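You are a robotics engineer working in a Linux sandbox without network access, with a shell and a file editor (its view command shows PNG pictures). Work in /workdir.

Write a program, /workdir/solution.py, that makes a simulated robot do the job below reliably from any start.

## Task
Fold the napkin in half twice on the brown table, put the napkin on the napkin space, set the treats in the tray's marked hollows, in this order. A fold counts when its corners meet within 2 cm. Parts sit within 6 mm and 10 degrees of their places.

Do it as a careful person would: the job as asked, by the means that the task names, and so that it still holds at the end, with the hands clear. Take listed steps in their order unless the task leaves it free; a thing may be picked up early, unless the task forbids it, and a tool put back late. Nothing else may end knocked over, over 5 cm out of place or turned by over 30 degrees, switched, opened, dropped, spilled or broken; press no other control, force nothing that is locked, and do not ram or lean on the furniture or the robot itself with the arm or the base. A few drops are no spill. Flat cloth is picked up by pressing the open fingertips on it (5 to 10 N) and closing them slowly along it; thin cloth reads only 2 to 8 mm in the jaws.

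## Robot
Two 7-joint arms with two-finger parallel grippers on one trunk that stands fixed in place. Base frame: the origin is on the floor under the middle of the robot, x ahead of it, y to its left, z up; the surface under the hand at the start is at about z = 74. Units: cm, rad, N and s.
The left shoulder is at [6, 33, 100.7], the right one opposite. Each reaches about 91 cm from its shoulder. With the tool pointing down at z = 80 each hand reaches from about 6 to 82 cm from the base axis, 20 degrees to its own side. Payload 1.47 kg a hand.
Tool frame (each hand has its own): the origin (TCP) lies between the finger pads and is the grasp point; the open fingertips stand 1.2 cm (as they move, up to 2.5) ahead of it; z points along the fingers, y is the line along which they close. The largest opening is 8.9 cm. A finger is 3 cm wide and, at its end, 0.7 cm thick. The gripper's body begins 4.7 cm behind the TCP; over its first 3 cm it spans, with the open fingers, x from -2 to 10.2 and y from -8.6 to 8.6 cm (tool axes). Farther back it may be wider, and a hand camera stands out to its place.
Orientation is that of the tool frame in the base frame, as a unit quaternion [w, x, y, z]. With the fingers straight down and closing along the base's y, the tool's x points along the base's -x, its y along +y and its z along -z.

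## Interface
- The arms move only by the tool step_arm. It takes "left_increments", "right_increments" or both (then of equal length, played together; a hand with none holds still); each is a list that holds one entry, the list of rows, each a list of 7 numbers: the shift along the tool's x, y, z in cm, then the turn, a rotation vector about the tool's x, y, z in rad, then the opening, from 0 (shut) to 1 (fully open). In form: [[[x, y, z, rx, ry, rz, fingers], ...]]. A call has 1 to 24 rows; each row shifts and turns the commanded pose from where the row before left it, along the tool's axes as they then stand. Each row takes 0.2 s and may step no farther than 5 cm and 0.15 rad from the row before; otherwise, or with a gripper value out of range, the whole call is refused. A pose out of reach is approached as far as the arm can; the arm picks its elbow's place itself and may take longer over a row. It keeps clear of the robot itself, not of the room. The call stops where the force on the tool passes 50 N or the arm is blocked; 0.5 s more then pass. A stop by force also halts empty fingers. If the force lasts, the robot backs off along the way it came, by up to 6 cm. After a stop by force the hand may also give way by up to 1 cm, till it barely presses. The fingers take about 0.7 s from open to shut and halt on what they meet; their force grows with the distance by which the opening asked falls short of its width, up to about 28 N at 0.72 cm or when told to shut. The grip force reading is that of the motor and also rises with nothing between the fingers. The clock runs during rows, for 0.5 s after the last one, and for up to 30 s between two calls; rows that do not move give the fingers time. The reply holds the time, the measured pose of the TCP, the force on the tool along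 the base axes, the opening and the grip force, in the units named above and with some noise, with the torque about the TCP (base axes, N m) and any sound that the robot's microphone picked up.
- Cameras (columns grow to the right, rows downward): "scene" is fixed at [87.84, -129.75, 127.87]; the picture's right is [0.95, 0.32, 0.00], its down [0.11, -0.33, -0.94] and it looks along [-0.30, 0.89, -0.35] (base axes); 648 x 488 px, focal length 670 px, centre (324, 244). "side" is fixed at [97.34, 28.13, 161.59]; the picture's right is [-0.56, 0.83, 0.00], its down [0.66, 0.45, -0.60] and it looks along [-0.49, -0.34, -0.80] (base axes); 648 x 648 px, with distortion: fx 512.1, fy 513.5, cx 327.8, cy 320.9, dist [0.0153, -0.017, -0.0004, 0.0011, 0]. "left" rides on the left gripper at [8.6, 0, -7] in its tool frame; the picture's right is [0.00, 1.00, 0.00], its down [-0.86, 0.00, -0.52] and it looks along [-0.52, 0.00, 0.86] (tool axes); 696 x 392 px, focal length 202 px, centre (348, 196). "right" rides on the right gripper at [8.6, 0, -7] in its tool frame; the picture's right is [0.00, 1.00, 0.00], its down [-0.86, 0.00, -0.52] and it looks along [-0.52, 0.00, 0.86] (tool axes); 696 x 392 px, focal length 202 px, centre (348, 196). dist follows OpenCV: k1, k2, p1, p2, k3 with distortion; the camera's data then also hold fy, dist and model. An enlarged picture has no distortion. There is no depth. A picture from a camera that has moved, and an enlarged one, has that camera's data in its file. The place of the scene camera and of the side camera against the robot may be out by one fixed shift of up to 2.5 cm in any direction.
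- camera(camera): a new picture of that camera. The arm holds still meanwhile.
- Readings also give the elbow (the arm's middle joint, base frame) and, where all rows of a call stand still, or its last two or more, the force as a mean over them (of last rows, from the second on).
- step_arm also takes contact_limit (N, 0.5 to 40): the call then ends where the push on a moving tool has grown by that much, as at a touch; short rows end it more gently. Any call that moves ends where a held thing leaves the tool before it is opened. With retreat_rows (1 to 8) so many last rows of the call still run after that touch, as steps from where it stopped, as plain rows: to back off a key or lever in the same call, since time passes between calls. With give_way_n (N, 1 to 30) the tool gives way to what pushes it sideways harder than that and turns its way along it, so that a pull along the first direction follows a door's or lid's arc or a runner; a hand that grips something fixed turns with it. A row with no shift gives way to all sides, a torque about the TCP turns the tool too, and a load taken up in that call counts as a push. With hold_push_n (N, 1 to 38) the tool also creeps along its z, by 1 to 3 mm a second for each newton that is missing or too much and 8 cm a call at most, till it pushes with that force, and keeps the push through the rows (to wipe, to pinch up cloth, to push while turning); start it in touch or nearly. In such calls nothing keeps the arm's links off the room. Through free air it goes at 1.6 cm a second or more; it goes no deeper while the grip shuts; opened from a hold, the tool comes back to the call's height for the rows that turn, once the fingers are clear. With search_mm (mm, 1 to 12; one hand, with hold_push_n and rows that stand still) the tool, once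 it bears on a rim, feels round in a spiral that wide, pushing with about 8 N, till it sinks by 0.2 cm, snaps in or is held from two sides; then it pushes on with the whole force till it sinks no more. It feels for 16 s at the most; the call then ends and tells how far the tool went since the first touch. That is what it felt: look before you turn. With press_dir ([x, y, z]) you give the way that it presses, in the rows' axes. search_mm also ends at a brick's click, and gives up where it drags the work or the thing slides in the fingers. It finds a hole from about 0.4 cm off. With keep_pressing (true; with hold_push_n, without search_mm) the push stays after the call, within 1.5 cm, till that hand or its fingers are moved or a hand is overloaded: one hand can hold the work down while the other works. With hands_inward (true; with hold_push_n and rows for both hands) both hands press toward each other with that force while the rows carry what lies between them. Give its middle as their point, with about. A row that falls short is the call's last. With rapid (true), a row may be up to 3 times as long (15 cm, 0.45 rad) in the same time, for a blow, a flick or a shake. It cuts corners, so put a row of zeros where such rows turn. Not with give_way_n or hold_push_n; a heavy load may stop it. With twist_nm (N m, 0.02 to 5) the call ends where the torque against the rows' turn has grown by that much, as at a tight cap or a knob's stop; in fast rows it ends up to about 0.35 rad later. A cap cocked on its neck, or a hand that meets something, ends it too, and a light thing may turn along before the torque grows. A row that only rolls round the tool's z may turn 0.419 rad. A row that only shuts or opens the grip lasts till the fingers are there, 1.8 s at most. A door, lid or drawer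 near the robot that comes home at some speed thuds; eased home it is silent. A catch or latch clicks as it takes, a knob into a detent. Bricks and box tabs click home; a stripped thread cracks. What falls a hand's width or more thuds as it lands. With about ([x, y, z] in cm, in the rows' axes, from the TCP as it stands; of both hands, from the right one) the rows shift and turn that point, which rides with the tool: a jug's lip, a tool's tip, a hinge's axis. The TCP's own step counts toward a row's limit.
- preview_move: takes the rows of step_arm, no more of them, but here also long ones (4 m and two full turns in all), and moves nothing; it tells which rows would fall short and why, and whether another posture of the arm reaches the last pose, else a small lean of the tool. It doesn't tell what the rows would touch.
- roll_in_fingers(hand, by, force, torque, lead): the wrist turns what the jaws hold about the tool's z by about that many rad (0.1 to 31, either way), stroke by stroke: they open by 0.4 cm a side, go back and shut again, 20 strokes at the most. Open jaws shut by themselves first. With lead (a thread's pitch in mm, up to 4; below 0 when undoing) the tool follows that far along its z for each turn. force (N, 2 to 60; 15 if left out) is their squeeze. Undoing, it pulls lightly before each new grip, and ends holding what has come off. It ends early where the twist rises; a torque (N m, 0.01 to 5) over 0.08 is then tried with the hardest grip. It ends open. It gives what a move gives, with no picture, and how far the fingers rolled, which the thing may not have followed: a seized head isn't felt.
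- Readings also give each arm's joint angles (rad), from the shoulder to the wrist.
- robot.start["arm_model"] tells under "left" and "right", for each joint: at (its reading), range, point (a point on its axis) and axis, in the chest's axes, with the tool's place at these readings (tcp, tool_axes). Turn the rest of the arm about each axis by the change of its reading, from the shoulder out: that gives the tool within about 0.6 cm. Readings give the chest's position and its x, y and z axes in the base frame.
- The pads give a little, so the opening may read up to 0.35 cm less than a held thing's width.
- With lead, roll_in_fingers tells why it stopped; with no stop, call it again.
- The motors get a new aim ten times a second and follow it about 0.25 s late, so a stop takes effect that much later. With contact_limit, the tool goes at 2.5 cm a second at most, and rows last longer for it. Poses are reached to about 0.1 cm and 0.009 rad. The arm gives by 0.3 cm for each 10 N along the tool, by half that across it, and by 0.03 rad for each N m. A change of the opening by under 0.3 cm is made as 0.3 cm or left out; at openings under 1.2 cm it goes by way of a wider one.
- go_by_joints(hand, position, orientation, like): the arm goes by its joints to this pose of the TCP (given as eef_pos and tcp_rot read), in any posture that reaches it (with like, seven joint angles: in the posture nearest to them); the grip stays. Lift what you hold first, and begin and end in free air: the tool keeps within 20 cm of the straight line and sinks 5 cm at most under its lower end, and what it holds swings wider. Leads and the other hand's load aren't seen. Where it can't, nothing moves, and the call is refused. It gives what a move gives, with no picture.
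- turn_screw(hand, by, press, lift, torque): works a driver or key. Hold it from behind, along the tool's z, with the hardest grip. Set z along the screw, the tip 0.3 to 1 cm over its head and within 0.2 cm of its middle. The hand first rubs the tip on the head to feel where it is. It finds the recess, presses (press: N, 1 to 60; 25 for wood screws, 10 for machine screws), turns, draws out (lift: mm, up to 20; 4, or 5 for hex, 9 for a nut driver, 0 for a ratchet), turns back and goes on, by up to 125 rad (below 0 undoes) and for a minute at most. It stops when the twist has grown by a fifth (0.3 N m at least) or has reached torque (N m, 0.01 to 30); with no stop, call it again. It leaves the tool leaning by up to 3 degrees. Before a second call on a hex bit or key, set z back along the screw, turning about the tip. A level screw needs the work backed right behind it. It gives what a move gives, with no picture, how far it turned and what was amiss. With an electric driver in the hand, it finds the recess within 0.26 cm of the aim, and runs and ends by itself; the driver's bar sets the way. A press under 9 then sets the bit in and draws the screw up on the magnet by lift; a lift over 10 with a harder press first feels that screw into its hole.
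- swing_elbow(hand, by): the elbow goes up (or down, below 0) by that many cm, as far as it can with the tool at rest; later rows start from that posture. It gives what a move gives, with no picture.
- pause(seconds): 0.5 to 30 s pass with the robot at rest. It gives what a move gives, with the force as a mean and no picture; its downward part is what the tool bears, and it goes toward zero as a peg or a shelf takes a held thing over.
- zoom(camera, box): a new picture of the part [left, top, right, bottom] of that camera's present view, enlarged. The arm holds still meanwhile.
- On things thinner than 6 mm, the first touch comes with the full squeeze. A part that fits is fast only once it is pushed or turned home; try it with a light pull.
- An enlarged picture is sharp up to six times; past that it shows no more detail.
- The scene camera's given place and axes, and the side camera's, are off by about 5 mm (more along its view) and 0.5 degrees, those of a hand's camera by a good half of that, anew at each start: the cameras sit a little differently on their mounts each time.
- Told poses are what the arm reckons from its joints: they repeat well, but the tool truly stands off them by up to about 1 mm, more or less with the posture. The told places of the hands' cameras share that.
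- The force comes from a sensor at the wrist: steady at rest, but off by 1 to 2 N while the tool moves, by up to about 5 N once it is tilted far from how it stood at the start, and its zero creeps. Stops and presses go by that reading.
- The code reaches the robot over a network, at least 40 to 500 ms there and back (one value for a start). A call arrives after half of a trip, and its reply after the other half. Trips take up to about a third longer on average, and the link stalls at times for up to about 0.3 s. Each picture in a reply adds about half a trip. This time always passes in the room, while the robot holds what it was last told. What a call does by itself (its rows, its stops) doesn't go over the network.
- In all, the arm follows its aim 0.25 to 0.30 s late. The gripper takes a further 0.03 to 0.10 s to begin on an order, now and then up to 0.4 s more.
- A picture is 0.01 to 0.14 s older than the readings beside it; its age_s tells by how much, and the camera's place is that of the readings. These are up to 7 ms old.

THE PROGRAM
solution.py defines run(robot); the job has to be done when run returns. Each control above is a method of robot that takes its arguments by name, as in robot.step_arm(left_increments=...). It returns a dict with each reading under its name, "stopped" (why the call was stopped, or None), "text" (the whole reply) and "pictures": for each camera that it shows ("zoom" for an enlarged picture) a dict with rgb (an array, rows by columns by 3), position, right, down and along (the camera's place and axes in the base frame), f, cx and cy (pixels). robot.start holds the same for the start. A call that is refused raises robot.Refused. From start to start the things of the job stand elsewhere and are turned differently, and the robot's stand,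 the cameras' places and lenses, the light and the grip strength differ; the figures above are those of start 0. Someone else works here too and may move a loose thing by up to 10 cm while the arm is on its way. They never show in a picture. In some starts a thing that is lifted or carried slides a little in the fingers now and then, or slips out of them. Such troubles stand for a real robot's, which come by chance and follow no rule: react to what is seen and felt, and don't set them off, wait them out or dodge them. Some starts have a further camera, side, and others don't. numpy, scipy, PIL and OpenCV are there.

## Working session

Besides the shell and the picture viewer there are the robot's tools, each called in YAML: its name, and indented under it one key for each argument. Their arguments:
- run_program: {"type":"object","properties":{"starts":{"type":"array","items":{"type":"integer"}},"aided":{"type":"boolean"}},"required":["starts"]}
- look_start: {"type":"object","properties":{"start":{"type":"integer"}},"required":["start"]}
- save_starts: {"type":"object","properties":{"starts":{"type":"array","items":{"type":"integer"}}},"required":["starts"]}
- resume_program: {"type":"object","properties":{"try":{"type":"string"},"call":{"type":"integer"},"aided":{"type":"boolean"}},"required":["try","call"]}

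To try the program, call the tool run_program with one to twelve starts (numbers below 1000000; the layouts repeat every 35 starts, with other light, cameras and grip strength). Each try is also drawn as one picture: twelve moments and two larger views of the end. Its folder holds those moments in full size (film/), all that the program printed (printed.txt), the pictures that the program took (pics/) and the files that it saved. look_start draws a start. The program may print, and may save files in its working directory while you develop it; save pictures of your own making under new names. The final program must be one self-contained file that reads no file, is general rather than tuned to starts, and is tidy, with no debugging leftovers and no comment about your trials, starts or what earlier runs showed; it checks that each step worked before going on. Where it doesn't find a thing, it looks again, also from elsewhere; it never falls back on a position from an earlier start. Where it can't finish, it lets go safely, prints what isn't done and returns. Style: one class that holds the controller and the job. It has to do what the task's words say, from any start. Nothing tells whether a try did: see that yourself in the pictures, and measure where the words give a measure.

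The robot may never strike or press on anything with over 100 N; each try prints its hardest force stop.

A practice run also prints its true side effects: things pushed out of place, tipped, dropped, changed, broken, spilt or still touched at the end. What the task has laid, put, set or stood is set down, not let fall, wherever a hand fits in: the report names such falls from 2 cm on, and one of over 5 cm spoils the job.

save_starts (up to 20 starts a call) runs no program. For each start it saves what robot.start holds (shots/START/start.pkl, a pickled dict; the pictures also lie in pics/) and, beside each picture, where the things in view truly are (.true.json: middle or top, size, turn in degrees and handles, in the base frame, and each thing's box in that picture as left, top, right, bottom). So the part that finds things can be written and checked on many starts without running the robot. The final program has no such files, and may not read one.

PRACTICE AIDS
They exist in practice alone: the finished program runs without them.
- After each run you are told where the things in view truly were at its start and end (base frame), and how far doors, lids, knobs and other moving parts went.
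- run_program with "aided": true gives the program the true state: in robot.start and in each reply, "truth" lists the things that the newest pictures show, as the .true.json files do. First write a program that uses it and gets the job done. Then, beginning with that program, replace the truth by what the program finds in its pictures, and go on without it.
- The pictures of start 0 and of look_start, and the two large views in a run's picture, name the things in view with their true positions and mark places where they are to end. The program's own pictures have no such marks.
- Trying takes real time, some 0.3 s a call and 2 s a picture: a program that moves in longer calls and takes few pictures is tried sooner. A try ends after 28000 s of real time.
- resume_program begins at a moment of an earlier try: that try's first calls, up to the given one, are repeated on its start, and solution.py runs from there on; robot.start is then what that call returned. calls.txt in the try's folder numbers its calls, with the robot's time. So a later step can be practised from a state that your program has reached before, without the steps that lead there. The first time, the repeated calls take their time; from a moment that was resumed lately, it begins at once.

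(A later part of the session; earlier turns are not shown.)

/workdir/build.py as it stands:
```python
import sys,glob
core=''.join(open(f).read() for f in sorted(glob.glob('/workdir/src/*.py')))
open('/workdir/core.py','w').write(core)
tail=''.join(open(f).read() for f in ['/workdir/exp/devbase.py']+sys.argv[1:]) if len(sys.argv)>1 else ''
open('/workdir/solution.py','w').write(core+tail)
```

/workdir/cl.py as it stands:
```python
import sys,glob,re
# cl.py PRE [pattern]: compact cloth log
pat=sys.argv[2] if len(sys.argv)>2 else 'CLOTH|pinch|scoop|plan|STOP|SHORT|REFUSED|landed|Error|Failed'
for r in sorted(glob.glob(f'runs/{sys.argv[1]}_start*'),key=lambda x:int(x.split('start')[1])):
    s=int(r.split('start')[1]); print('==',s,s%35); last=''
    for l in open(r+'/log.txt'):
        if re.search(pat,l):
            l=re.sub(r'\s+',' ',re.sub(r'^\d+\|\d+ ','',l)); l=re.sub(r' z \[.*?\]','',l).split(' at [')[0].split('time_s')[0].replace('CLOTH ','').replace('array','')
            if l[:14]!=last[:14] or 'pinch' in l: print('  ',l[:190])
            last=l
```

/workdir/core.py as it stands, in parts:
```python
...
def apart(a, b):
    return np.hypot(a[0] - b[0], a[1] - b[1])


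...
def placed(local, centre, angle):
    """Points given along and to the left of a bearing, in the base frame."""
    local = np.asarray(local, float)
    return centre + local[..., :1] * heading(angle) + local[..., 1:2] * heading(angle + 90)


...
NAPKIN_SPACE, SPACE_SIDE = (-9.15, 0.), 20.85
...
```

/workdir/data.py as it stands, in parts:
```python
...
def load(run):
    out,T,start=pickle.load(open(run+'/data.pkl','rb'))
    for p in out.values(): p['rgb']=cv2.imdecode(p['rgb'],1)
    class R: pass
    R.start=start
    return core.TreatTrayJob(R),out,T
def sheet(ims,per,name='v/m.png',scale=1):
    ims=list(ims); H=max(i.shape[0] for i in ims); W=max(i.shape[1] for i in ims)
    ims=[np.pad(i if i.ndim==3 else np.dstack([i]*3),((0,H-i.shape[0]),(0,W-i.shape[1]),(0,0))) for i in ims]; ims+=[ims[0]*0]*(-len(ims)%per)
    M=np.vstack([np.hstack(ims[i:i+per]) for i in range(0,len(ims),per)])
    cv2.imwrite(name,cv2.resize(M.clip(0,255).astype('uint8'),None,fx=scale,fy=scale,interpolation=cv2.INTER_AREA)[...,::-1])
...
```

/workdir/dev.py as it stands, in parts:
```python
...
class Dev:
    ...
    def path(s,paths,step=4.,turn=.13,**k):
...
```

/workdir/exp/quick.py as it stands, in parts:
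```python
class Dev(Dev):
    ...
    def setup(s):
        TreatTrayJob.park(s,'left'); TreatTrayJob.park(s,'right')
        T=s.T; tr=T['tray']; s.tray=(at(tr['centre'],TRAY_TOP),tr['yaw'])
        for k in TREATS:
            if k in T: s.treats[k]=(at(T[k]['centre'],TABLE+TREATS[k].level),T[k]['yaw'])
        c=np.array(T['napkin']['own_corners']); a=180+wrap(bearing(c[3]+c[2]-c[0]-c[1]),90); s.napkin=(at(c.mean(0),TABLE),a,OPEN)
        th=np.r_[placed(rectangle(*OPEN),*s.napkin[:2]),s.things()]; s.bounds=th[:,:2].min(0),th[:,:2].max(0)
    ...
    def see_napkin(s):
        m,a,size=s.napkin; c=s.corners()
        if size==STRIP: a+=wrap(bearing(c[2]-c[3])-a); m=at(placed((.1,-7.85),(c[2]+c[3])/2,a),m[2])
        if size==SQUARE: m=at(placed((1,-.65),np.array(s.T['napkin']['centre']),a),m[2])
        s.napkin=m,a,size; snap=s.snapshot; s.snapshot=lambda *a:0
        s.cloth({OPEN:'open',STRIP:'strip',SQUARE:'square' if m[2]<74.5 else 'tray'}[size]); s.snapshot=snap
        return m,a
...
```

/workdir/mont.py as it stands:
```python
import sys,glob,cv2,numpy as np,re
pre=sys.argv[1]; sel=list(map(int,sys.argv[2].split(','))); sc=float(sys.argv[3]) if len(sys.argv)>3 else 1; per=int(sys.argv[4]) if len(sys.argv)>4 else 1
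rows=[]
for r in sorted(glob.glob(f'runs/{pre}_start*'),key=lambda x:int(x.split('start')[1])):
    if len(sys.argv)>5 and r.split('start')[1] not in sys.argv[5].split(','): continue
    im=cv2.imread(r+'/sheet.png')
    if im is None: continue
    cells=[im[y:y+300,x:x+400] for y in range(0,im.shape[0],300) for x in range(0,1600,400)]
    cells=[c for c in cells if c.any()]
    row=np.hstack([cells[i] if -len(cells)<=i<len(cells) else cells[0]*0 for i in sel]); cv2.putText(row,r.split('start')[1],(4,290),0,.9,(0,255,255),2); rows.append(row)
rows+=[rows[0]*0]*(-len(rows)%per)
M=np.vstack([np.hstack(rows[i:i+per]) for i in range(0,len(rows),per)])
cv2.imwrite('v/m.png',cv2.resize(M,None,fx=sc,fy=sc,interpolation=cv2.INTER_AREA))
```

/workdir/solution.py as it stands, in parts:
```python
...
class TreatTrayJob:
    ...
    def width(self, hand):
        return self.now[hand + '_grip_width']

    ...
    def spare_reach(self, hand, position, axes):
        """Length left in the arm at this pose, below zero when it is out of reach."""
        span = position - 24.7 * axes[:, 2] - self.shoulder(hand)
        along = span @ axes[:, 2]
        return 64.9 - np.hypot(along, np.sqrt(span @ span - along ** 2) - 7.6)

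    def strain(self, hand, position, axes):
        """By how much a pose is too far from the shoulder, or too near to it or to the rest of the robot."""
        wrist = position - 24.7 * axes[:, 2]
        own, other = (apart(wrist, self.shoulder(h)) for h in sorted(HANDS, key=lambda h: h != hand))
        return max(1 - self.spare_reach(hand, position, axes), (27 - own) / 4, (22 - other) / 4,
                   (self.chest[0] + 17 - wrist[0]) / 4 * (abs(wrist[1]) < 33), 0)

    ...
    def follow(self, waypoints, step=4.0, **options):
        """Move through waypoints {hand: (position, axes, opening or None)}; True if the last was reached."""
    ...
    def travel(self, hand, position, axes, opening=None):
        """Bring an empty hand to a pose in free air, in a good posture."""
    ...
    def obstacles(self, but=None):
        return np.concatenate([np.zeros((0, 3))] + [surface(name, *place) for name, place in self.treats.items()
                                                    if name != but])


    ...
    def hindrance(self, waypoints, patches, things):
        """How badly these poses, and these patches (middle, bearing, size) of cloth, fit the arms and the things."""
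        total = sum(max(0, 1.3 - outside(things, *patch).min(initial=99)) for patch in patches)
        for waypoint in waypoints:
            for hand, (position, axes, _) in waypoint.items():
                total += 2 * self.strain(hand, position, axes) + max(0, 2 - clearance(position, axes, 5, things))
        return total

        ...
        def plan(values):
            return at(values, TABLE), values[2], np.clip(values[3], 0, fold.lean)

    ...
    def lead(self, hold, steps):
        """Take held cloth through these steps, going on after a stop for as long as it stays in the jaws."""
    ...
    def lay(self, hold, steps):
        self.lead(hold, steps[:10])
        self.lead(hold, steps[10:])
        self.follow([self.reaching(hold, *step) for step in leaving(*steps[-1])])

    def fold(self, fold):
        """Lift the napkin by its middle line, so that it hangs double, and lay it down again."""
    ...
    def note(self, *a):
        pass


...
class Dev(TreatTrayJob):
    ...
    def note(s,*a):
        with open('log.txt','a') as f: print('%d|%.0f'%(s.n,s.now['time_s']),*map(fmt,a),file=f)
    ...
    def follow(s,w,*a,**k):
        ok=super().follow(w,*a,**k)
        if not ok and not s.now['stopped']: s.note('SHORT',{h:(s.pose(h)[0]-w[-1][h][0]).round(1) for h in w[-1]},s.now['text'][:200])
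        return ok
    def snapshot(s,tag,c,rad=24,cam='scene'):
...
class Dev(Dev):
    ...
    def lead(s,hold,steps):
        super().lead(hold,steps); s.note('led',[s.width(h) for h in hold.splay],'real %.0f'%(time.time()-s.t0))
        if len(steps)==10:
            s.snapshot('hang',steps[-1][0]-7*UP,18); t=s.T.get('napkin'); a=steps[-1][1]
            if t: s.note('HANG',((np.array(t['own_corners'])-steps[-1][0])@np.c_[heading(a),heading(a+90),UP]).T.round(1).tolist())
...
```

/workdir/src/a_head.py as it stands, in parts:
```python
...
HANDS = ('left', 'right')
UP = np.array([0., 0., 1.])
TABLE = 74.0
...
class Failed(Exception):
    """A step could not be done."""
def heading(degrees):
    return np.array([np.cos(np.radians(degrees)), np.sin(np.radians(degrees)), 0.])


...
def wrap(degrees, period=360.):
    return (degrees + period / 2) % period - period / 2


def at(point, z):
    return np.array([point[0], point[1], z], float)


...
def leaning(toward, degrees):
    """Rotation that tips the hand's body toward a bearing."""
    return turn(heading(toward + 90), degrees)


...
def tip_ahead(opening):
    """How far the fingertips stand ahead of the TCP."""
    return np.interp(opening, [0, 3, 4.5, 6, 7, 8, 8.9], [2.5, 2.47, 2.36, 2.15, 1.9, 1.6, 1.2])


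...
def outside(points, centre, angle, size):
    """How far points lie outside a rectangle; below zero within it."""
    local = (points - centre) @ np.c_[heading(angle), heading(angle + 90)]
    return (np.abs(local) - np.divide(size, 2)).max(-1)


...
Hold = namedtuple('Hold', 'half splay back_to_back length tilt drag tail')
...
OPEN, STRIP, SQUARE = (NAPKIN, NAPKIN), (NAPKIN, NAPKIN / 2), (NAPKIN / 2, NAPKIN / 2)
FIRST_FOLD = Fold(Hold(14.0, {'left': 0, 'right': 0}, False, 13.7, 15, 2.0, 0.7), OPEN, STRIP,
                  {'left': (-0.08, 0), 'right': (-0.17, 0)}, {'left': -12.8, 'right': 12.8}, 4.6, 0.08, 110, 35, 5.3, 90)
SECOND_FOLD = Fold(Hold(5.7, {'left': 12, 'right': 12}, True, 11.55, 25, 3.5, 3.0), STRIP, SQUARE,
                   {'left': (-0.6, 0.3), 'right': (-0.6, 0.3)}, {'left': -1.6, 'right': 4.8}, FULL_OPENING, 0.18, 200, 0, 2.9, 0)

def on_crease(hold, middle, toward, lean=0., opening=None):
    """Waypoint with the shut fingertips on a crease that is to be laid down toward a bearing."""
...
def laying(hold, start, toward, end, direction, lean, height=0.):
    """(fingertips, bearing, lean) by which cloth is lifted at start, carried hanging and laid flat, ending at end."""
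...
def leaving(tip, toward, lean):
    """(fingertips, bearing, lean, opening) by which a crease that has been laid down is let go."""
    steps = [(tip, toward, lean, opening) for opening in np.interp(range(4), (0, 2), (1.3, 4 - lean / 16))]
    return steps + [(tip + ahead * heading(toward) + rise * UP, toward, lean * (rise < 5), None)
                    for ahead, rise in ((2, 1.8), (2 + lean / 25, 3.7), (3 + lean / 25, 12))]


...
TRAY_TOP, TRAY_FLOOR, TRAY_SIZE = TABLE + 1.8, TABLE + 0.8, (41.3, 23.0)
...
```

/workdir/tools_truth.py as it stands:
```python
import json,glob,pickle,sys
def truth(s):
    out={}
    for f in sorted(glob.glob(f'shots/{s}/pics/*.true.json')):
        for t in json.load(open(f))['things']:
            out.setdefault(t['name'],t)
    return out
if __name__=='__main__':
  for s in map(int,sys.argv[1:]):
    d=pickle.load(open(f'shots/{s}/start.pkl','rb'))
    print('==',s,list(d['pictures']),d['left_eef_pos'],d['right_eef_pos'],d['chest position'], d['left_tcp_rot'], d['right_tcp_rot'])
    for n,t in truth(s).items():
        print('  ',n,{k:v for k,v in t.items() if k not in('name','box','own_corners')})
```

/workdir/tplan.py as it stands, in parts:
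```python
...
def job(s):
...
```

```bash
cd /workdir && python stats.py 030 031 034; python cl.py 034 'CLOTH (squ|tray)|scoop|HANG|VAR' | cut -c1-150
```

```text
== 030 0 3
strip  n3 along [-0.33 -0.37] sd [ 0.21  0.26] across [-0.03 -0.13] sd [ 0.26  0.34] gaps 0.6 0.6 0.7
square n3 along [-0.50  0.43  0.37 -0.30] sd [ 0.09  0.37  0.38  0.11] across [-0.20  0.00  0.67 -0.47] sd [ 0.25  0.30  0.34  0.21] gaps 2.0 1.7 1.8
tray   n3 along [-0.27  0.29 -0.08  0.06] sd [ 0.22  0.42  0.43  0.21] across [ 0.13 -0.10  0.37 -0.40] sd [ 0.09  0.30  0.45  0.24] gaps 1.4 1.4 1.5
== 030 25 0
strip  n3 along [-0.53 -0.37] sd [ 0.25  0.05] across [ 0.00 -0.03] sd [ 0.16  0.19] gaps 0.4 0.8 0.6
square n2 along [-0.33 -0.03  0.08  0.27] sd [ 0.03  0.27  0.33  0.07] across [-0.10 -0.10  0.50 -0.30] sd [ 0.15  0.15  0.35  0.05] gaps 1.3 0.8
tray   n2 along [-0.59 -0.04  0.21  0.41] sd [ 0.04  0.29  0.66  0.34] across [-0.04 -0.34  0.36  0.01] sd [ 0.11  0.31  0.59  0.16] gaps 2.0 1.4
== 030 25 3
strip  n3 along [-0.40 -0.30] sd [ 0.16  0.08] across [ 0.00 -0.13] sd [ 0.08  0.05] gaps 0.4 0.4 0.6
square n3 along [-0.44  0.19  0.22  0.03] sd [ 0.20  0.22  0.06  0.31] across [-0.12  0.02  0.38 -0.28] sd [ 0.14  0.13  0.19  0.17] gaps 0.7 1.2 1.1
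tray   n3 along [-0.32  0.08 -0.18  0.42] sd [ 0.34  0.08  0.08  0.28] across [ 0.12 -0.24 -0.04  0.16] sd [ 0.17  0.03  0.03  0.20] gaps 0.7 0.7 1.6
== 030 40 0
strip  n3 along [-0.10 -0.57] sd [ 0.33  0.05] across [-0.00 -0.20] sd [ 0.29  0.42] gaps 0.9 0.6 0.6
square n3 along [-0.33  0.21 -0.13  0.24] sd [ 0.10  0.05  0.02  0.15] across [-0.05 -0.22  0.48 -0.22] sd [ 0.32  0.34  0.17  0.13] gaps 1.4 0.9 0.8
tray   n3 along [-0.33  0.28 -0.46  0.51] sd [ 0.21  0.29  0.19  0.33] across [ 0.11 -0.22  0.14 -0.03] sd [ 0.46  0.52  0.18  0.14] gaps 1.6 1.4 1.4
== 031 
strip  n8 along [-0.26 -0.35] sd [ 0.20  0.32] across [-0.04 -0.35] sd [ 0.32  0.56] gaps 0.7 0.8 0.9 0.4 0.2 0.9 1.5 0.7
square n8 along [-0.28 -0.10  0.12  0.25] sd [ 0.29  0.50  0.33  0.40] across [-0.07 -0.35  0.34  0.08] sd [ 0.33  0.62  0.41  0.31] gaps 2.1 1.8 1.9 2.1 1.4 0.9 2.1 1.1
tray   n8 along [-0.25 -0.11  0.01  0.35] sd [ 0.37  0.48  0.48  0.35] across [ 0.18 -0.61  0.02  0.41] sd [ 0.38  0.61  0.61  0.32] gaps 2.4 2.1 2.7 2.0 0.4 1.1 1.9 1.6
== 034 -0.90 0
strip  n3 along [-0.47 -0.43] sd [ 0.17  0.12] across [-0.10  0.00] sd [ 0.00  0.22] gaps 0.7 0.4 0.6
square n3 along [-0.55  0.08  0.25  0.22] sd [ 0.27  0.19  0.41  0.22] across [ 0.27 -0.50  0.10  0.13] sd [ 0.12  0.41  0.17  0.33] gaps 1.2 0.9 1.8
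tray   n3 along [-0.43  0.01 -0.16  0.57] sd [ 0.15  0.15  0.34  0.25] across [ 0.40 -1.03 -0.13  0.77] sd [ 0.36  0.47  0.41  0.36] gaps 1.7 1.4 2.9
== 034 -0.90 2.50
strip  n3 along [-0.37 -0.50] sd [ 0.12  0.08] across [ 0.00  0.13] sd [ 0.22  0.12] gaps 0.6 0.4 0.6
square n3 along [-0.56  0.41 -0.06  0.21] sd [ 0.07  0.10  0.14  0.17] across [-0.02  0.18  0.02 -0.18] sd [ 0.05  0.12  0.05  0.12] gaps 0.9 1.1 1.2
tray   n3 along [-0.94  0.73 -0.14  0.36] sd [ 0.20  0.04  0.08  0.24] across [-0.22  0.22  0.12 -0.12] sd [ 0.10  0.15  0.14  0.14] gaps 1.5 2.0 1.8
== 034 0 0
strip  n3 along [-0.30 -0.53] sd [ 0.16  0.17] across [-0.07  0.13] sd [ 0.24  0.12] gaps 0.7 0.5 0.4
square n3 along [-0.56  0.11  0.11  0.34] sd [ 0.25  0.30  0.03  0.10] across [ 0.34 -0.19 -0.36  0.21] sd [ 0.46  0.73  0.33  0.55] gaps 1.5 2.3 1.3
tray   n3 along [-0.38  0.18 -0.28  0.48] sd [ 0.31  0.22  0.13  0.10] across [ 0.53 -0.14 -0.61  0.23] sd [ 0.57  0.71  0.38  0.60] gaps 1.5 2.3 1.9
== 034 0 2.50
strip  n3 along [-0.43 -0.43] sd [ 0.12  0.05] across [ 0.10  0.17] sd [ 0.16  0.09] gaps 0.9 0.4 0.6
square n3 along [-0.62  0.25  0.28  0.08] sd [ 0.08  0.25  0.16  0.30] across [ 0.10 -0.07  0.27 -0.30] sd [ 0.42  0.53  0.75  0.86] gaps 1.1 2.5 1.6
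tray   n1 along [-0.25 -0.05  0.05  0.25] sd [ 0.00  0.00  0.00  0.00] across [ 0.90 -0.70 -0.40  0.20] sd [ 0.00  0.00  0.00  0.00] gaps 3.4 3.2 1.6
== 140 0
   VAR 0 0 
   HANG ((0.40 0.20 -0.40 -1.10) (-16.00 15.60 16.20 -15.60) (-14.10 -14.10 -13.60 -14.00)) 
   HANG ((-1.00 0.70 1.60 -1.90) (6.60 7.70 7.00 6.80) (-11.80 -11.60 -12.30 -10.50)) 
   square gap 1.49 along [-9.4 -8. -8.4 -8.2] across [7.2 7.8 7.6 7.4] top 76.30 open 0.22 ctr [-1. 0.6 0.6]
   scoop 0.21 
   HANG ((-2.40 -2.40 -1.70 -2.60) (6.80 8.10 7.70 6.80) (-13.10 -11.70 -12.50 -11.90)) 
   tray gap 1.49 along [-9.3 -8. -8.6 -8.1] across [7.2 8. 7.4 7.3] top 77.90 open 0.22 ctr [-1. 0.7 0.4]
== 145 5
   VAR 0 0 
   HANG ((-0.50 0.00 -0.40 -1.00) (-15.70 15.60 16.20 -15.50) (-14.20 -14.20 -13.80 -13.90)) 
   HANG ((-1.80 -0.90 1.50 -2.50) (8.60 6.80 6.90 8.90) (-10.60 -11.50 -12.00 -9.20)) 
   square gap 2.30 along [-8.6 -8.5 -8.2 -7.8] across [8.5 6.5 7.2 8.7] top 76.40 open 0.22 ctr [-1. 0.6 0.6]
   scoop 0.32 
   HANG ((-2.40 -2.30 -0.40 -2.60) (7.90 6.00 6.70 8.50) (-12.60 -12.60 -12.90 -11.20)) 
   tray gap 2.28 along [-8.7 -8.4 -8.8 -7.8] across [8.2 6.2 6.5 8.4] top 77.00 open 0.22 ctr [-1. 0.6 0.2]
== 152 12
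   VAR 0 0 
   HANG ((-0.10 0.60 -0.40 -0.60) (-16.00 15.60 16.00 -15.80) (-13.70 -13.70 -13.30 -13.30)) 
   HANG ((-1.60 0.80 1.00 -1.50) (7.90 7.70 6.00 6.40) (-11.00 -11.20 -11.80 -10.00)) 
   square gap 1.28 along [-9. -8.5 -8.4 -8.3] across [7.8 7.6 6.6 7. ] top 77.40 open 0.22 ctr [-1. 0.7 0.7]
   scoop 0.20 
   HANG ((-1.10 -1.30 -1.80 -2.20) (7.70 6.80 5.90 6.10) (-12.90 -13.00 -13.30 -12.20)) 
   tray gap 1.92 along [-8.8 -8.7 -9.1 -8.3] across [8. 7.2 6.1 6.8] top 78.40 open 0.21 ctr [-1. 0.6 0.3]
== 176 1
   VAR -0.90 0 
   HANG ((-1.10 -0.30 -0.80 -1.50) (-16.00 15.60 16.00 -15.60) (-14.10 -13.90 -13.70 -13.70)) 
   HANG ((-1.30 -0.70 1.90 -2.70) (8.40 7.20 7.80 8.80) (-11.00 -11.30 -11.50 -9.20)) 
   square gap 1.20 along [-9.1 -7.9 -8.1 -7.9] across [7.9 7.5 7.7 8.1] top 76.10 open 0.23 ctr [-1. 0.6 0.5]
   scoop 0.25 
   HANG ((-1.40 -1.60 0.50 -1.80) (7.20 6.10 5.90 7.60) (-13.00 -12.30 -13.30 -11.60)) 
   tray gap 1.72 along [-9.1 -8.3 -8.9 -7.8] across [7.9 6.7 6.9 8.2] top 76.70 open 0.22 ctr [-1. 0.7 0.2]
== 181 6
   VAR -0.90 0 
   HANG ((-0.80 -0.40 -1.20 -1.20) (-16.00 15.70 16.10 -15.60) (-14.10 -14.20 -13.80 -13.80)) 
   HANG ((-0.90 -0.80 0.40 -1.60) (7.90 7.70 7.30 6.90) (-10.80 -11.30 -12.00 -10.00)) 
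   square gap 0.90 along [-8.4 -8.2 -8.4 -7.8] across [8.3 7.8 8. 7.6] top 76.20 open 0.22 ctr [-1. 0.6 0.4]
   scoop 0.23 
   HANG ((-1.00 0.20 0.90 -3.50) (6.70 5.90 7.40 7.20) (-12.20 -12.40 -12.50 -10.70)) 
   tray gap 1.42 along [-8.9 -8.8 -9.1 -7.9] across [6.6 6. 7.1 7. ] top 78.80 open 0.20 ctr [-1. 0.6 0.4]
== 188 13
   VAR -0.90 0 
   HANG ((-0.70 0.20 -0.30 -1.20) (-15.80 15.60 16.10 -15.50) (-14.10 -14.10 -13.60 -13.80)) 
   HANG ((-1.50 -0.30 1.30 -2.50) (8.20 7.10 7.50 8.40) (-11.00 -11.50 -11.30 -9.80)) 
   square gap 1.75 along [-8.7 -8.2 -7.3 -8.2] across [8. 6.6 8. 8.1] top 76.70 open 0.22 ctr [-1. 0.6 0.8]
   scoop 0.23 
   HANG ((-1.00 -2.10 -0.20 -2.00) (5.60 3.80 4.80 7.20) (-12.80 -12.30 -12.30 -11.80)) 
   tray gap 2.93 along [-9.1 -8.7 -8.3 -8.4] across [7.1 4.6 6. 7.5] top 78.00 open 0.21 ctr [-1. 0.6 0.4]
== 213 3
   VAR 0 2.50 
   HANG ((0.00 0.70 0.10 -0.80) (-16.00 15.40 15.90 -15.80) (-13.90 -14.10 -13.90 -13.70)) 
   HANG ((-0.90 -0.70 1.30 -2.30) (7.50 7.90 7.90 7.20) (-11.00 -10.80 -11.20 -10.00)) 
   square gap 1.08 along [-8.8 -7.7 -7.9 -8.2] across [7.9 7.9 8.4 7.6] top 76.40 open 0.23 ctr [-1. 0.7 0.5]
   scoop 0.20 
   HANG ((-0.70 -0.00 1.90 -4.30) (6.30 6.20 6.30 4.00) (-12.30 -10.90 -11.30 -11.20)) 
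   tray gap 3.41 along [-7.3 -5.6 -6.4 -7.7] across [9. 9. 9.3 6.3] top 78.50 open 0.20 ctr [-1. 0.6 0.4]
== 218 8
   VAR 0 2.50 
   HANG ((1.90 -0.20 -0.80 -0.70) (-16.00 15.60 16.10 -15.70) (-14.00 -14.20 -13.90 -13.80)) 
   HANG ((-1.00 0.30 0.80 -2.20) (7.00 8.20 8.40 5.90) (-11.20 -11.00 -11.50 -9.80)) 
   square gap 2.52 along [-9.1 -8. -7.9 -8.6] across [7.3 8.2 8.7 6.3] top 76.90 open 0.21 ctr [-1. 0.6 0.7]
   scoop 0.23 
   HANG ((-1.70 -1.00 1.60 -4.20) (5.60 6.40 6.60 4.20) (-12.50 -11.60 -11.70 -11.10)) 
   tray gap 3.24 along [-7.9 -6.7 -6.7 -7.7] across [8.5 9. 9.6 6.5] top 78.40 open 0.21 ctr [-1. 0.6 0.4]
== 224 14
   VAR 0 2.50 
   HANG ((-2.00 -1.20 -1.80 -2.30) (-15.70 15.70 16.30 -15.50) (-14.00 -14.30 -13.80 -13.70)) 
   HANG ((-0.70 0.30 1.20 -2.30) (9.20 7.70 7.50 8.70) (-11.30 -11.80 -11.80 -10.50)) 
   square gap 1.60 along [-8.4 -8. -7.8 -7.4] across [8.9 7.5 7.5 9. ] top 75.70 open 0.24 ctr [-1. 0.6 0.4]
   scoop 0.29 
   HANG ((-0.70 -0.00 2.30 -2.50) (6.40 5.10 4.80 5.90) (-12.30 -11.90 -11.70 -11.30)) 
   tray gap 1.60 along [-7.2 -7. -6.9 -6.7] across [9.2 7.6 7.9 8.5] top 78.60 open 0.21 ctr [-1. 0.7 0.3]
== 249 4
   VAR -0.90 2.50 
   HANG ((-1.50 0.00 -0.30 -2.00) (-15.90 15.50 16.00 -15.50) (-14.10 -14.30 -13.60 -13.60)) 
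   HANG ((-1.60 -0.10 0.80 -2.50) (7.80 8.10 7.30 7.50) (-11.00 -11.30 -11.80 -10.00)) 
   square gap 0.93 along [-8.8 -8. -8.3 -8.2] across [7.8 8.1 7.7 7.4] top 76.00 open 0.23 ctr [-1. 0.6 0.5]
   scoop 0.19 
   HANG ((-4.00 -1.90 -0.20 -4.20) (5.70 6.00 5.50 5.50) (-12.20 -11.60 -12.60 -11.10)) 
   tray gap 1.49 along [-8.4 -7. -7.9 -7.5] across [8. 8.5 8. 7.8] top 77.10 open 0.21 ctr [-1. 0.6 0.4]
== 254 9
   VAR -0.90 2.50 
   HANG ((-0.60 -0.30 -0.70 -0.90) (-15.80 15.60 16.10 -15.70) (-14.20 -14.20 -13.80 -13.90)) 
   HANG ((-0.20 -0.10 0.80 -1.60) (7.70 7.90 7.60 7.30) (-11.50 -11.50 -12.10 -10.50)) 
   square gap 1.06 along [-8.8 -7.9 -8.5 -7.8] across [7.8 8. 7.9 7.7] top 76.70 open 0.23 ctr [-1. 0.7 0.6]
   scoop 0.20 
   HANG ((-2.90 -1.40 0.60 -3.40) (5.80 6.50 6.40 5.50) (-12.70 -10.90 -12.10 -11.10)) 
   tray gap 1.96 along [-9. -7.1 -8. -7.1] across [7.6 8. 8.1 8. ] top 78.30 open 0.21 ctr [-1. 0.6 0.4]
== 263 18
   VAR -0.90 2.50 
   HANG ((-1.40 -0.40 -0.70 -1.80) (-15.90 15.40 16.10 -15.60) (-13.90 -14.10 -13.60 -13.50)) 
   HANG ((-1.10 -1.10 0.20 -2.00) (7.70 7.80 8.00 7.90) (-11.30 -11.20 -11.80 -10.10)) 
   square gap 1.21 along [-8.8 -7.6 -8.1 -8.1] across [7.9 8. 8. 7.9] top 75.80 open 0.23 ctr [-1. 0.6 0.4]
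   scoop 0.23 
   HANG ((-4.50 -4.60 1.60 -5.00) (6.00 6.10 6.00 5.70) (-12.10 -10.50 -12.30 -10.90)) 
   tray gap 1.81 along [-8.9 -7.2 -8. -7.8] across [7.7 8.1 8.2 7.8] top 76.60 open 0.22 ctr [-1. 0.6 0.2]
```

```bash
cd /workdir && python -c "
import cv2
im=cv2.imread([f for f in __import__('glob').glob('runs/034_start*/sheet.png')][0]); print(im.shape)"; python mont.py 034 -5,-4,-2,-1 0.5 2; ls runs | tail -14
```

```text
(600, 1600, 3)
033_start254
033_start263
034_start140
034_start145
034_start152
034_start176
034_start181
034_start188
034_start213
034_start218
034_start224
034_start249
034_start254
034_start263
```

View /workdir/v/m.png

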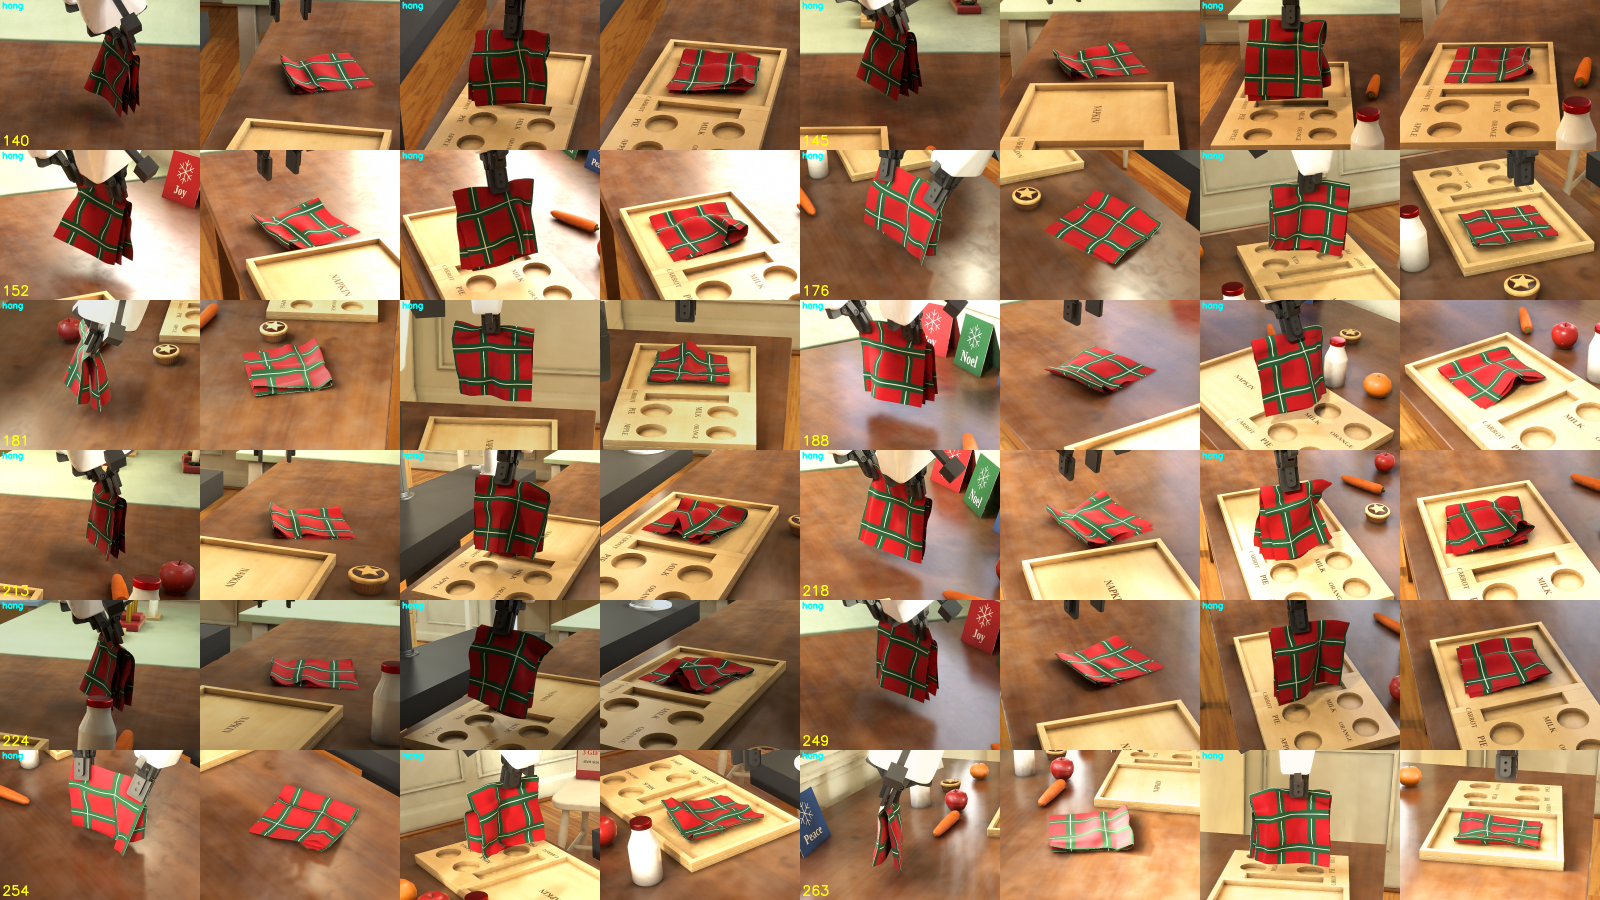

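```bash
cd /workdir && cat data.py | head -40; cat tplan.py; python - <<'E'
import sys,json,glob,pickle,numpy as np
sys.path.insert(0,'.')
from core import *
for s in range(20):
    T={}
    for f in glob.glob(f'shots/{s}/pics/*.true.json'):
        d=json.load(open(f)); d=d if isinstance(d,list) else d.get('things',d)
        for t in d: T[t['name']]=t
    st=pickle.load(open(f'shots/{s}/start.pkl','rb'))
    ch=np.array(st['chest position']); 
    tr=T['wooden treat tray']; sp=placed(NAPKIN_SPACE,np.array(tr['centre']),tr['yaw'])
    L=ch+st['arm_model']['left']['point'][0]; R=ch+st['arm_model']['right']['point'][0]
    print(s,'space',sp[:2].round(0),'yaw %.0f'%tr['yaw'],'dL %.0f dR %.0f'%(apart(sp,L),apart(sp,R)),'napkin',np.round(T['napkin']['centre'][:2]), 'chest',ch.round(0))
E
```

```text
import pickle,cv2,numpy as np,importlib,sys
sys.path.insert(0,'/workdir')
import core
def load(run):
    out,T,start=pickle.load(open(run+'/data.pkl','rb'))
    for p in out.values(): p['rgb']=cv2.imdecode(p['rgb'],1)
    class R: pass
    R.start=start
    return core.TreatTrayJob(R),out,T
def sheet(ims,per,name='v/m.png',scale=1):
    ims=list(ims); H=max(i.shape[0] for i in ims); W=max(i.shape[1] for i in ims)
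    ims=[np.pad(i if i.ndim==3 else np.dstack([i]*3),((0,H-i.shape[0]),(0,W-i.shape[1]),(0,0))) for i in ims]; ims+=[ims[0]*0]*(-len(ims)%per)
    M=np.vstack([np.hstack(ims[i:i+per]) for i in range(0,len(ims),per)])
    cv2.imwrite(name,cv2.resize(M.clip(0,255).astype('uint8'),None,fx=scale,fy=scale,interpolation=cv2.INTER_AREA)[...,::-1])
import glob,json,re
from tools_truth import truth
def load2(run):
    s=int(run.split('start')[1]); calls={}
    for l in open(run+'/calls.txt'):
        m=re.match(r'\s*(\d+)',l)
        if m: calls[int(m[1])]=l
    pics=[]
    for f in sorted(glob.glob(run+'/pics/*_zoom.json')):
        d=json.load(open(f)); p={k:(np.array(v) if isinstance(v,list) else v) for k,v in d.items()}
        p['rgb']=cv2.imread(f[:-4]+'png')[...,::-1].copy(); p['n']=int(f.split('/')[-1][:3]); pics.append(p)
    class R: pass
    R.start=pickle.load(open('shots/0/start.pkl','rb'))
    return core.TreatTrayJob(R),pics,truth(s%35) if s%35<20 else None
def each():
    for s,(r,m) in sorted(pickle.load(open('mounts.pkl','rb')).items()):
        j,P,T=load2(r); j.mount=m
        for p,h in zip(P,'left right left left left right right right right right right right right right'.split()): p['hand']=h
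        yield s,j,P,T
def pics(run):
    """zoom pictures of a Dev run by call number"""
    j,P,T=load2(run); out={}
    cams=[l.split() for l in open(run+'/cams.txt')]
    P=[p for p in P if p['rgb'].shape[:2]==(392,696)]
    for p,c in zip(P,cams):
        p['hand']=c[1]; j.mount[c[1]]=np.array(c[2:],float); out[int(c[0])]=p
import core,pickle,numpy as np,time,sys,cv2
from core import *
from tools_truth import truth
np.set_printoptions(precision=1,suppress=True,linewidth=200,legacy='1.25')
N=dict(milk='small milk bottle',pie='mince pie',orange='small orange',apple='small apple',carrot='carrot')
ims=[]
def job(s):
    class R: pass
    R.start=pickle.load(open(f'shots/{s}/start.pkl','rb')); j=core.TreatTrayJob(R); T=truth(s)
    tr=T['wooden treat tray']; j.tray=(at(tr['centre'],TRAY_TOP),tr['yaw'])
    for k,n in N.items():
        if n in T: j.treats[k]=(at(T[n]['centre'],TABLE+TREATS[k].level),T[n]['yaw'])
    c=np.array(T['napkin']['own_corners']); a=180+wrap(bearing(c[3]+c[2]-c[0]-c[1]),90); j.napkin=(at(c.mean(0),TABLE),a,OPEN)
    th=np.r_[placed(rectangle(*OPEN),*j.napkin[:2]),j.things()]; j.bounds=th[:,:2].min(0),th[:,:2].max(0)
    return j,T
if __name__=='__main__':
  for s in map(int,sys.argv[1:] or range(20)):
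    j,T=job(s); out=[]; j.note=lambda *a: out.append(a[1:])
    im=np.full((400,400,3),255,'uint8'); px=lambda P:np.c_[200-np.array(P)[...,1].ravel()*3.2,400-(np.array(P)[...,0].ravel()-5)*4*.8].astype(int)
    def dots(P,c):
        for p in px(P): cv2.circle(im,tuple(map(int,p)),1,c,-1)
    dots(j.things(),(0,0,0)); dots(placed(rectangle(*OPEN),*j.napkin[:2]),(160,160,160))
    tb=T['brown table']; dots(placed(rectangle(*tb['size']),np.array(tb['top']),tb['yaw']),(0,100,200)); t=time.time(); info=[]
    for fold,col in(FIRST_FOLD,(255,0,0)),(SECOND_FOLD,(0,0,255)):
        middle,toward=j.napkin[:2]
        hold=fold.hold; end,d,lean=j.plan_fold(fold,middle,toward)
        st=laying(hold,middle,toward,end,d,lean); W=[on_crease(hold,middle,toward)]+[on_crease(hold,*x) for x in st]
        info.append('sp%d reach %.1f room %.1f'%(hold.splay['right'],min(j.spare_reach(h,*w[h][:2]) for w in W for h in w),min(clearance(*w[h][:2],5,j.things()) for w in W for h in w)))
        for w in W: dots([w[h][0] for h in w],col)
        j.napkin=(end-fold.behind*heading(d),d+fold.quarter,fold.result); dots(placed(rectangle(*fold.result),*j.napkin[:2]),col)
    st=j.plan_transfer(*j.napkin[:2]); dots([x[0] for x in st],(0,160,0))
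    print(s,'%.0f'%bearing(np.subtract(*T['napkin']['own_corners'][1::-1])),'%.0fs'%(time.time()-t),*['%.1f %s %d'%o for o in out[:2]],np.array(out[2][0]).ravel(),info)
    cv2.putText(im,str(s),(4,22),0,.8,(0,0,0),2); ims.append(im[80:])
  ims+=[ims[0]*0]*(-len(ims)%5); cv2.imwrite('v/m.png',np.vstack([np.hstack(ims[i:i+5]) for i in range(0,len(ims),5)]))
0 space [ 47. -22.] yaw -94 dL 69 dR 43 napkin [51. 17.] chest [ -0.   0. 101.]
1 space [ 49. -19.] yaw -96 dL 67 dR 45 napkin [60. 22.] chest [ -0.  -0. 101.]
2 space [ 41. -12.] yaw -93 dL 57 dR 41 napkin [48. 33.] chest [ -0.   0. 101.]
3 space [ 42. -15.] yaw -92 dL 60 dR 40 napkin [45. 30.] chest [ -0.   0. 101.]
4 space [ 42. -18.] yaw -90 dL 62 dR 39 napkin [48. 20.] chest [  0.  -0. 101.]
5 space [ 52. -13.] yaw -90 dL 65 dR 50 napkin [58. 21.] chest [ -0.  -0. 101.]
6 space [ 43. -34.] yaw 94 dL 77 dR 37 napkin [47. 31.] chest [  0.   0. 101.]
7 space [ 44. -21.] yaw -87 dL 67 dR 40 napkin [56. 21.] chest [  0.   0. 101.]
8 space [42. -8.] yaw -89 dL 54 dR 44 napkin [53. 33.] chest [  0.  -0. 101.]
9 space [ 41. -25.] yaw -90 dL 67 dR 36 napkin [45. 19.] chest [  0.   0. 101.]
10 space [ 51. -21.] yaw -99 dL 70 dR 46 napkin [58. 27.] chest [ -0.  -0. 101.]
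11 space [ 46. -18.] yaw -88 dL 64 dR 43 napkin [56. 30.] chest [  0.  -0. 101.]
12 space [44.  1.] yaw -89 dL 50 dR 51 napkin [49. 36.] chest [  0.   0. 101.]
13 space [ 41. -22.] yaw -90 dL 65 dR 37 napkin [46. 23.] chest [  0.  -0. 101.]
14 space [ 44. -18.] yaw -93 dL 63 dR 41 napkin [48. 26.] chest [ -0.  -0. 101.]
15 space [ 36. -37.] yaw -83 dL 76 dR 30 napkin [39.  7.] chest [ -0.  -0. 101.]
16 space [ 44. -14.] yaw -96 dL 60 dR 43 napkin [45. 30.] chest [ -0.  -0. 101.]
17 space [ 44. -22.] yaw -89 dL 67 dR 40 napkin [51. 20.] chest [ -0.   0. 101.]
18 space [37. -9.] yaw -85 dL 52 dR 39 napkin [43. 30.] chest [ -0.   0. 101.]
19 space [ 44. -24.] yaw -89 dL 69 dR 39 napkin [51. 19.] chest [ -0.  -0. 101.]
```

```bash
cd /workdir
python - <<'E'
import re
p='src/a_head.py'; s=open(p).read()
s=s.replace("{'left': (-0.6, 0.3), 'right': (-0.6, 0.3)}","{'left': (-0.68, 0.3), 'right': (-0.68, -0.6)}")
open(p,'w').write(s)
E
cat > exp/two.py <<'E'
def scooping2(hold, middle, toward, ahead, opening, rise=0., lean=40):
    way=on_crease(hold, at(middle + ahead * heading(toward), TABLE), toward, lean)
    out={}
    for hand,(position,axes,_) in way.items():
        tip=position+tip_ahead(0)*axes[:,2]
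        lip=at(tip, TABLE+0.08+0.7*np.sin(np.radians(lean))+1.5*abs(axes[2,0])+rise)
        out[hand]=lip-leaning(toward,lean)@heading(toward)*opening/2-axes[:,2]*tip_ahead(opening),axes,opening
    return out
class Dev(Dev):
    carry=Hold(5.7,{'left':12,'right':12},True,13.8,25,2.5,1.8); depth=3.2; endlean=25; side=.45
    def reaching(self, hold, *step):
        splay=dict(hold.splay)
        for hand in splay:
            for more in range(7):
                if self.spare_reach(hand,*on_crease(hold._replace(splay=splay),*step)[hand][:2])>0.9: break
                if hand=='right' or hold.back_to_back: splay[hand]+=2
        return on_crease(hold._replace(splay=splay),*step)
    def plan_transfer(self, start, toward):
        C=self.carry
        space, treats, plans = at(placed(NAPKIN_SPACE, *self.tray), TRAY_FLOOR), self.obstacles(), []
        for direction in 135 + wrap(self.tray[1] - 135, 180), 135 + wrap(self.tray[1] - 45, 180):
            end = placed((4.6, 0), space, direction)
            path = laying(C, start, toward, end, direction, self.endlean)[1:8]
            under = np.min([outside(treats, tip, turned, (8, 18)) for tip, turned, _ in path], axis=0) < 1
            height = treats[under, 2].max(initial=TRAY_TOP) + C.length + 2.5
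            steps = laying(C, start, toward, end, direction, self.endlean, height)
            cost = self.hindrance([on_crease(C, *step) for step in steps[::2]], [(*steps[9][:2], (7, 17))], treats)
            plans.append((cost + abs(direction - toward) / 200, steps))
        self.note('transfer', [(cost, steps[-1][1], steps[0][0][2]) for cost, steps in plans])
        return min(plans, key=lambda plan: plan[0])[1]
    def scoop(self, depth):
        C=self.carry; middle, toward = self.napkin[:2]; middle=placed((0,self.side),middle,toward)
        hover=scooping2(C._replace(half=11),middle,toward,9,4,12)
        if not all([self.travel(h,*hover[h]) for h in HANDS]): return False
        self.follow([scooping2(C,middle, toward, 9, 4, rise) for rise in (4, 0)])
        self.follow([scooping2(C,middle, toward, 8 - depth, opening) for opening in (*np.linspace(4, 0, 9), 0, 0)], step=0.7)
        self.note('scoop', self.width('left'),self.width('right')); self.snapshot('scoop',middle,14)
        if min(map(self.width,HANDS)) > 0.175: return True
        self.follow([scooping2(C,middle, toward, 8 - depth, opening) for opening in (1, 2, 3)]
                    + [scooping2(C,middle, toward, 10, 3, rise) for rise in (0.5, 10)], step=2)
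        return False
    def move_napkin(self):
        C=self.carry
        for attempt in range(3):
            middle, toward = self.see_napkin()
            if self.scoop(self.depth+.4*attempt): break
        else: raise Failed('no scoop')
        middle=placed((0,self.side),middle,toward)
        steps = self.plan_transfer(placed((-2, 0), middle, toward), toward)
        self.lead(C, [(middle + 8 * UP, toward, 0), steps[0]])
        self.lay(C, steps)
        self.napkin = at(placed(NAPKIN_SPACE, *self.tray), TRAY_FLOOR + 0.2), steps[-1][1], SQUARE
        self.see_napkin()
        self.note('landed',(np.array(self.T['napkin']['centre'])-placed(NAPKIN_SPACE,*self.tray))@np.c_[heading(steps[-1][1]),heading(steps[-1][1]+90)])
    def park(s,h): pass
E
cat > exp/varB.py <<'E'
@guarded
def run(j):
    k=j.start_no//35%2; half,sp=((5.4,12),(6.4,8))[k]; j.carry=j.carry._replace(half=half,splay={'left':sp,'right':sp}); j.note('VAR',half,sp)
    j.setup(); j.fold(FIRST_FOLD); j.fold(SECOND_FOLD); j.move_napkin(); print(half,sp,*j.gaps)
E
python build.py exp/quick.py exp/two.py exp/varB.py && python - <<'E'
import sys; sys.argv=['x']
import tplan, solution as S, numpy as np
from solution import *
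for s in range(20):
    j,T=tplan.job(s); j.__class__=S.Dev; out=[]; j.note=lambda *a: out.append(a[1:])
    st=j.plan_transfer(np.array([45,12,74.]),200); C=j.carry
    W=[j.reaching(C,*x) for x in st+leaving(*st[-1])]
    print(s,np.round(np.array(out[0][0]).ravel(),1),'reach',[round(min(j.spare_reach(h,*w[h][:2]) for w in W),1) for h in HANDS])
E
```

```text
0 [ 41.7  86.   92.1   3.7 176.   92.8] reach [6.8, 14.1]
1 [ 44.   84.   93.2   4.8 174.  100.7] reach [4.8, 10.7]
2 [  4.8  87.  100.7   6.1 177.  100.7] reach [-4.3, 10.7]
3 [  2.2  88.   92.1  10.9 178.   93.2] reach [-4.7, 14.3]
4 [  7.   90.   92.1   7.6 180.   92.1] reach [-6.0, 14.3]
5 [ 23.7  90.   92.1   4.9 180.   92.8] reach [9.3, 14.1]
6 [ 97.7  94.   93.2   0.4 184.   93.2] reach [1.5, 13.9]
7 [ 21.9  93.   92.1   5.6 183.   93. ] reach [10.4, 14.0]
8 [  0.5  91.   92.1   3.7 181.   93. ] reach [5.9, 14.3]
9 [ 36.5  90.   92.1  13.2 180.  100.7] reach [7.5, 10.7]
10 [ 65.4  81.   93.    1.3 171.   95.1] reach [3.4, 13.2]
11 [ 16.4  92.   93.2   1.6 182.   93.2] reach [11.7, 14.0]
12 [  0.5  91.   92.1   2.3 181.   92.1] reach [9.4, 12.6]
13 [ 18.3  90.   92.1  12.7 180.   95.1] reach [11.5, 13.2]
14 [ 18.6  87.   92.1   7.3 177.   98.3] reach [10.5, 11.8]
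15 [112.3  97.  100.7  14.1 187.  100.7] reach [1.3, 10.7]
16 [  3.7  84.   92.1   5.7 174.   93. ] reach [-5.8, 14.3]
17 [ 25.6  91.   92.1   6.9 181.   92.8] reach [9.8, 14.1]
18 [  0.5  95.   92.1   9.9 185.   92.9] reach [8.4, 14.3]
19 [ 34.6  91.   92.1   8.  181.   93.2] reach [8.3, 13.9]
```

```bash
cd /workdir && cat kin.py | head -40; python - <<'E'
import sys; sys.argv=['x']
import tplan, solution as S, numpy as np
from solution import *
j,T=tplan.job(2); j.__class__=S.Dev; j.note=lambda *a:0
print(j.robot.start['arm_model']['right']['range'])
st=j.plan_transfer(np.array([45,12,74.]),200); C=j.carry
for x in (st+leaving(*st[-1]))[::2]:
    w=j.reaching(C,*x); print(np.round(x[0]),round(x[1]),round(x[2]),[(round(j.spare_reach(h,*w[h][:2]),1),round(j.strain(h,*w[h][:2]),1)) for h in HANDS])
E
```

```text
import numpy as np
from scipy.spatial.transform import Rotation as Rot
def rodr(a,t):
    K=np.array([[0,-a[2],a[1]],[a[2],0,-a[0]],[-a[1],a[0],0]])
    return np.eye(3)+np.sin(t)*K+(1-np.cos(t))*K@K
class Arm:
    def __init__(s,m,chest):
        s.at=np.array(m['at']); s.lim=np.array(m['range']); s.pt=np.array(m['point'])+chest
        s.ax=np.array(m['axis']); s.ax/=np.linalg.norm(s.ax,axis=1)[:,None]
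        s.tcp=np.array(m['tcp'])+chest; s.R=Rot.from_matrix(np.array(m['tool_axes']).T).as_matrix()
    def fk(s,q):
        R=np.eye(3); t=np.zeros(3); P=[];A=[]
        for i in range(7):
            P.append(R@s.pt[i]+t); A.append(R@s.ax[i])
            Ri=rodr(s.ax[i],q[i]-s.at[i]); t=t+R@(s.pt[i]-Ri@s.pt[i]); R=R@Ri
        return R@s.tcp+t,R@s.R,np.array(P),np.array(A)
    def ik(s,p,R,q0,rest=None,margin=.08,it=80):
        q=np.array(q0,float); lo=s.lim[:,0]+margin; hi=s.lim[:,1]-margin
        for k in range(it):
            pp,RR,P,A=s.fk(q)
            e=np.r_[(p-pp)/30,Rot.from_matrix(R@RR.T).as_rotvec()]
            J=np.vstack([np.cross(A,pp-P).T/30,A.T])
            Ji=J.T@np.linalg.inv(J@J.T+1e-3*np.eye(6))
            dq=Ji@e
            if rest is not None and k<it//2: dq+=(np.eye(7)-Ji@J)@(rest-q)*.3
            elif np.linalg.norm(e)<1e-3: break
            q=np.clip(q+dq*min(1,.4/(np.abs(dq).max()+1e-9)),lo,hi)
        return q,np.linalg.norm(e)
[[-3.05433, 3.05433], [-2.02458, 2.05949], [-3.05433, 3.05433], [-0.05236, 3.15905], [-3.05433, 3.05433], [-1.65806, 3.10669], [-3.05433, 3.05433]]
[ 45.  12. 101.] 200 0 [(26.0, 0), (10.7, 0)]
[ 44.   2. 101.] 172 2 [(20.6, 0), (21.2, 0)]
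[ 43.  -8. 101.] 144 6 [(14.6, 0), (29.2, 0)]
[ 41. -17. 101.] 115 14 [(8.2, 0), (32.8, 0)]
[ 40. -27. 101.] 87 25 [(-4.3, 5.3), (32.1, 0)]
[ 40. -26.  88.] 87 25 [(4.8, 0), (38.8, 0)]
[ 41. -20.  85.] 87 25 [(8.8, 0), (36.3, 0)]
[ 41. -15.  82.] 87 25 [(12.1, 0), (33.5, 0)]
[ 41. -12.  79.] 87 25 [(14.5, 0), (30.8, 0)]
[41. -9. 76.] 87 25 [(15.8, 0), (29.1, 0)]
[41. -7. 76.] 87 25 [(16.7, 0), (27.6, 0)]
[41. -7. 76.] 87 25 [(16.7, 0), (27.6, 0)]
[41. -7. 76.] 87 25 [(16.7, 0), (27.6, 0)]
[41. -4. 80.] 87 25 [(18.0, 0), (24.6, 0)]
```

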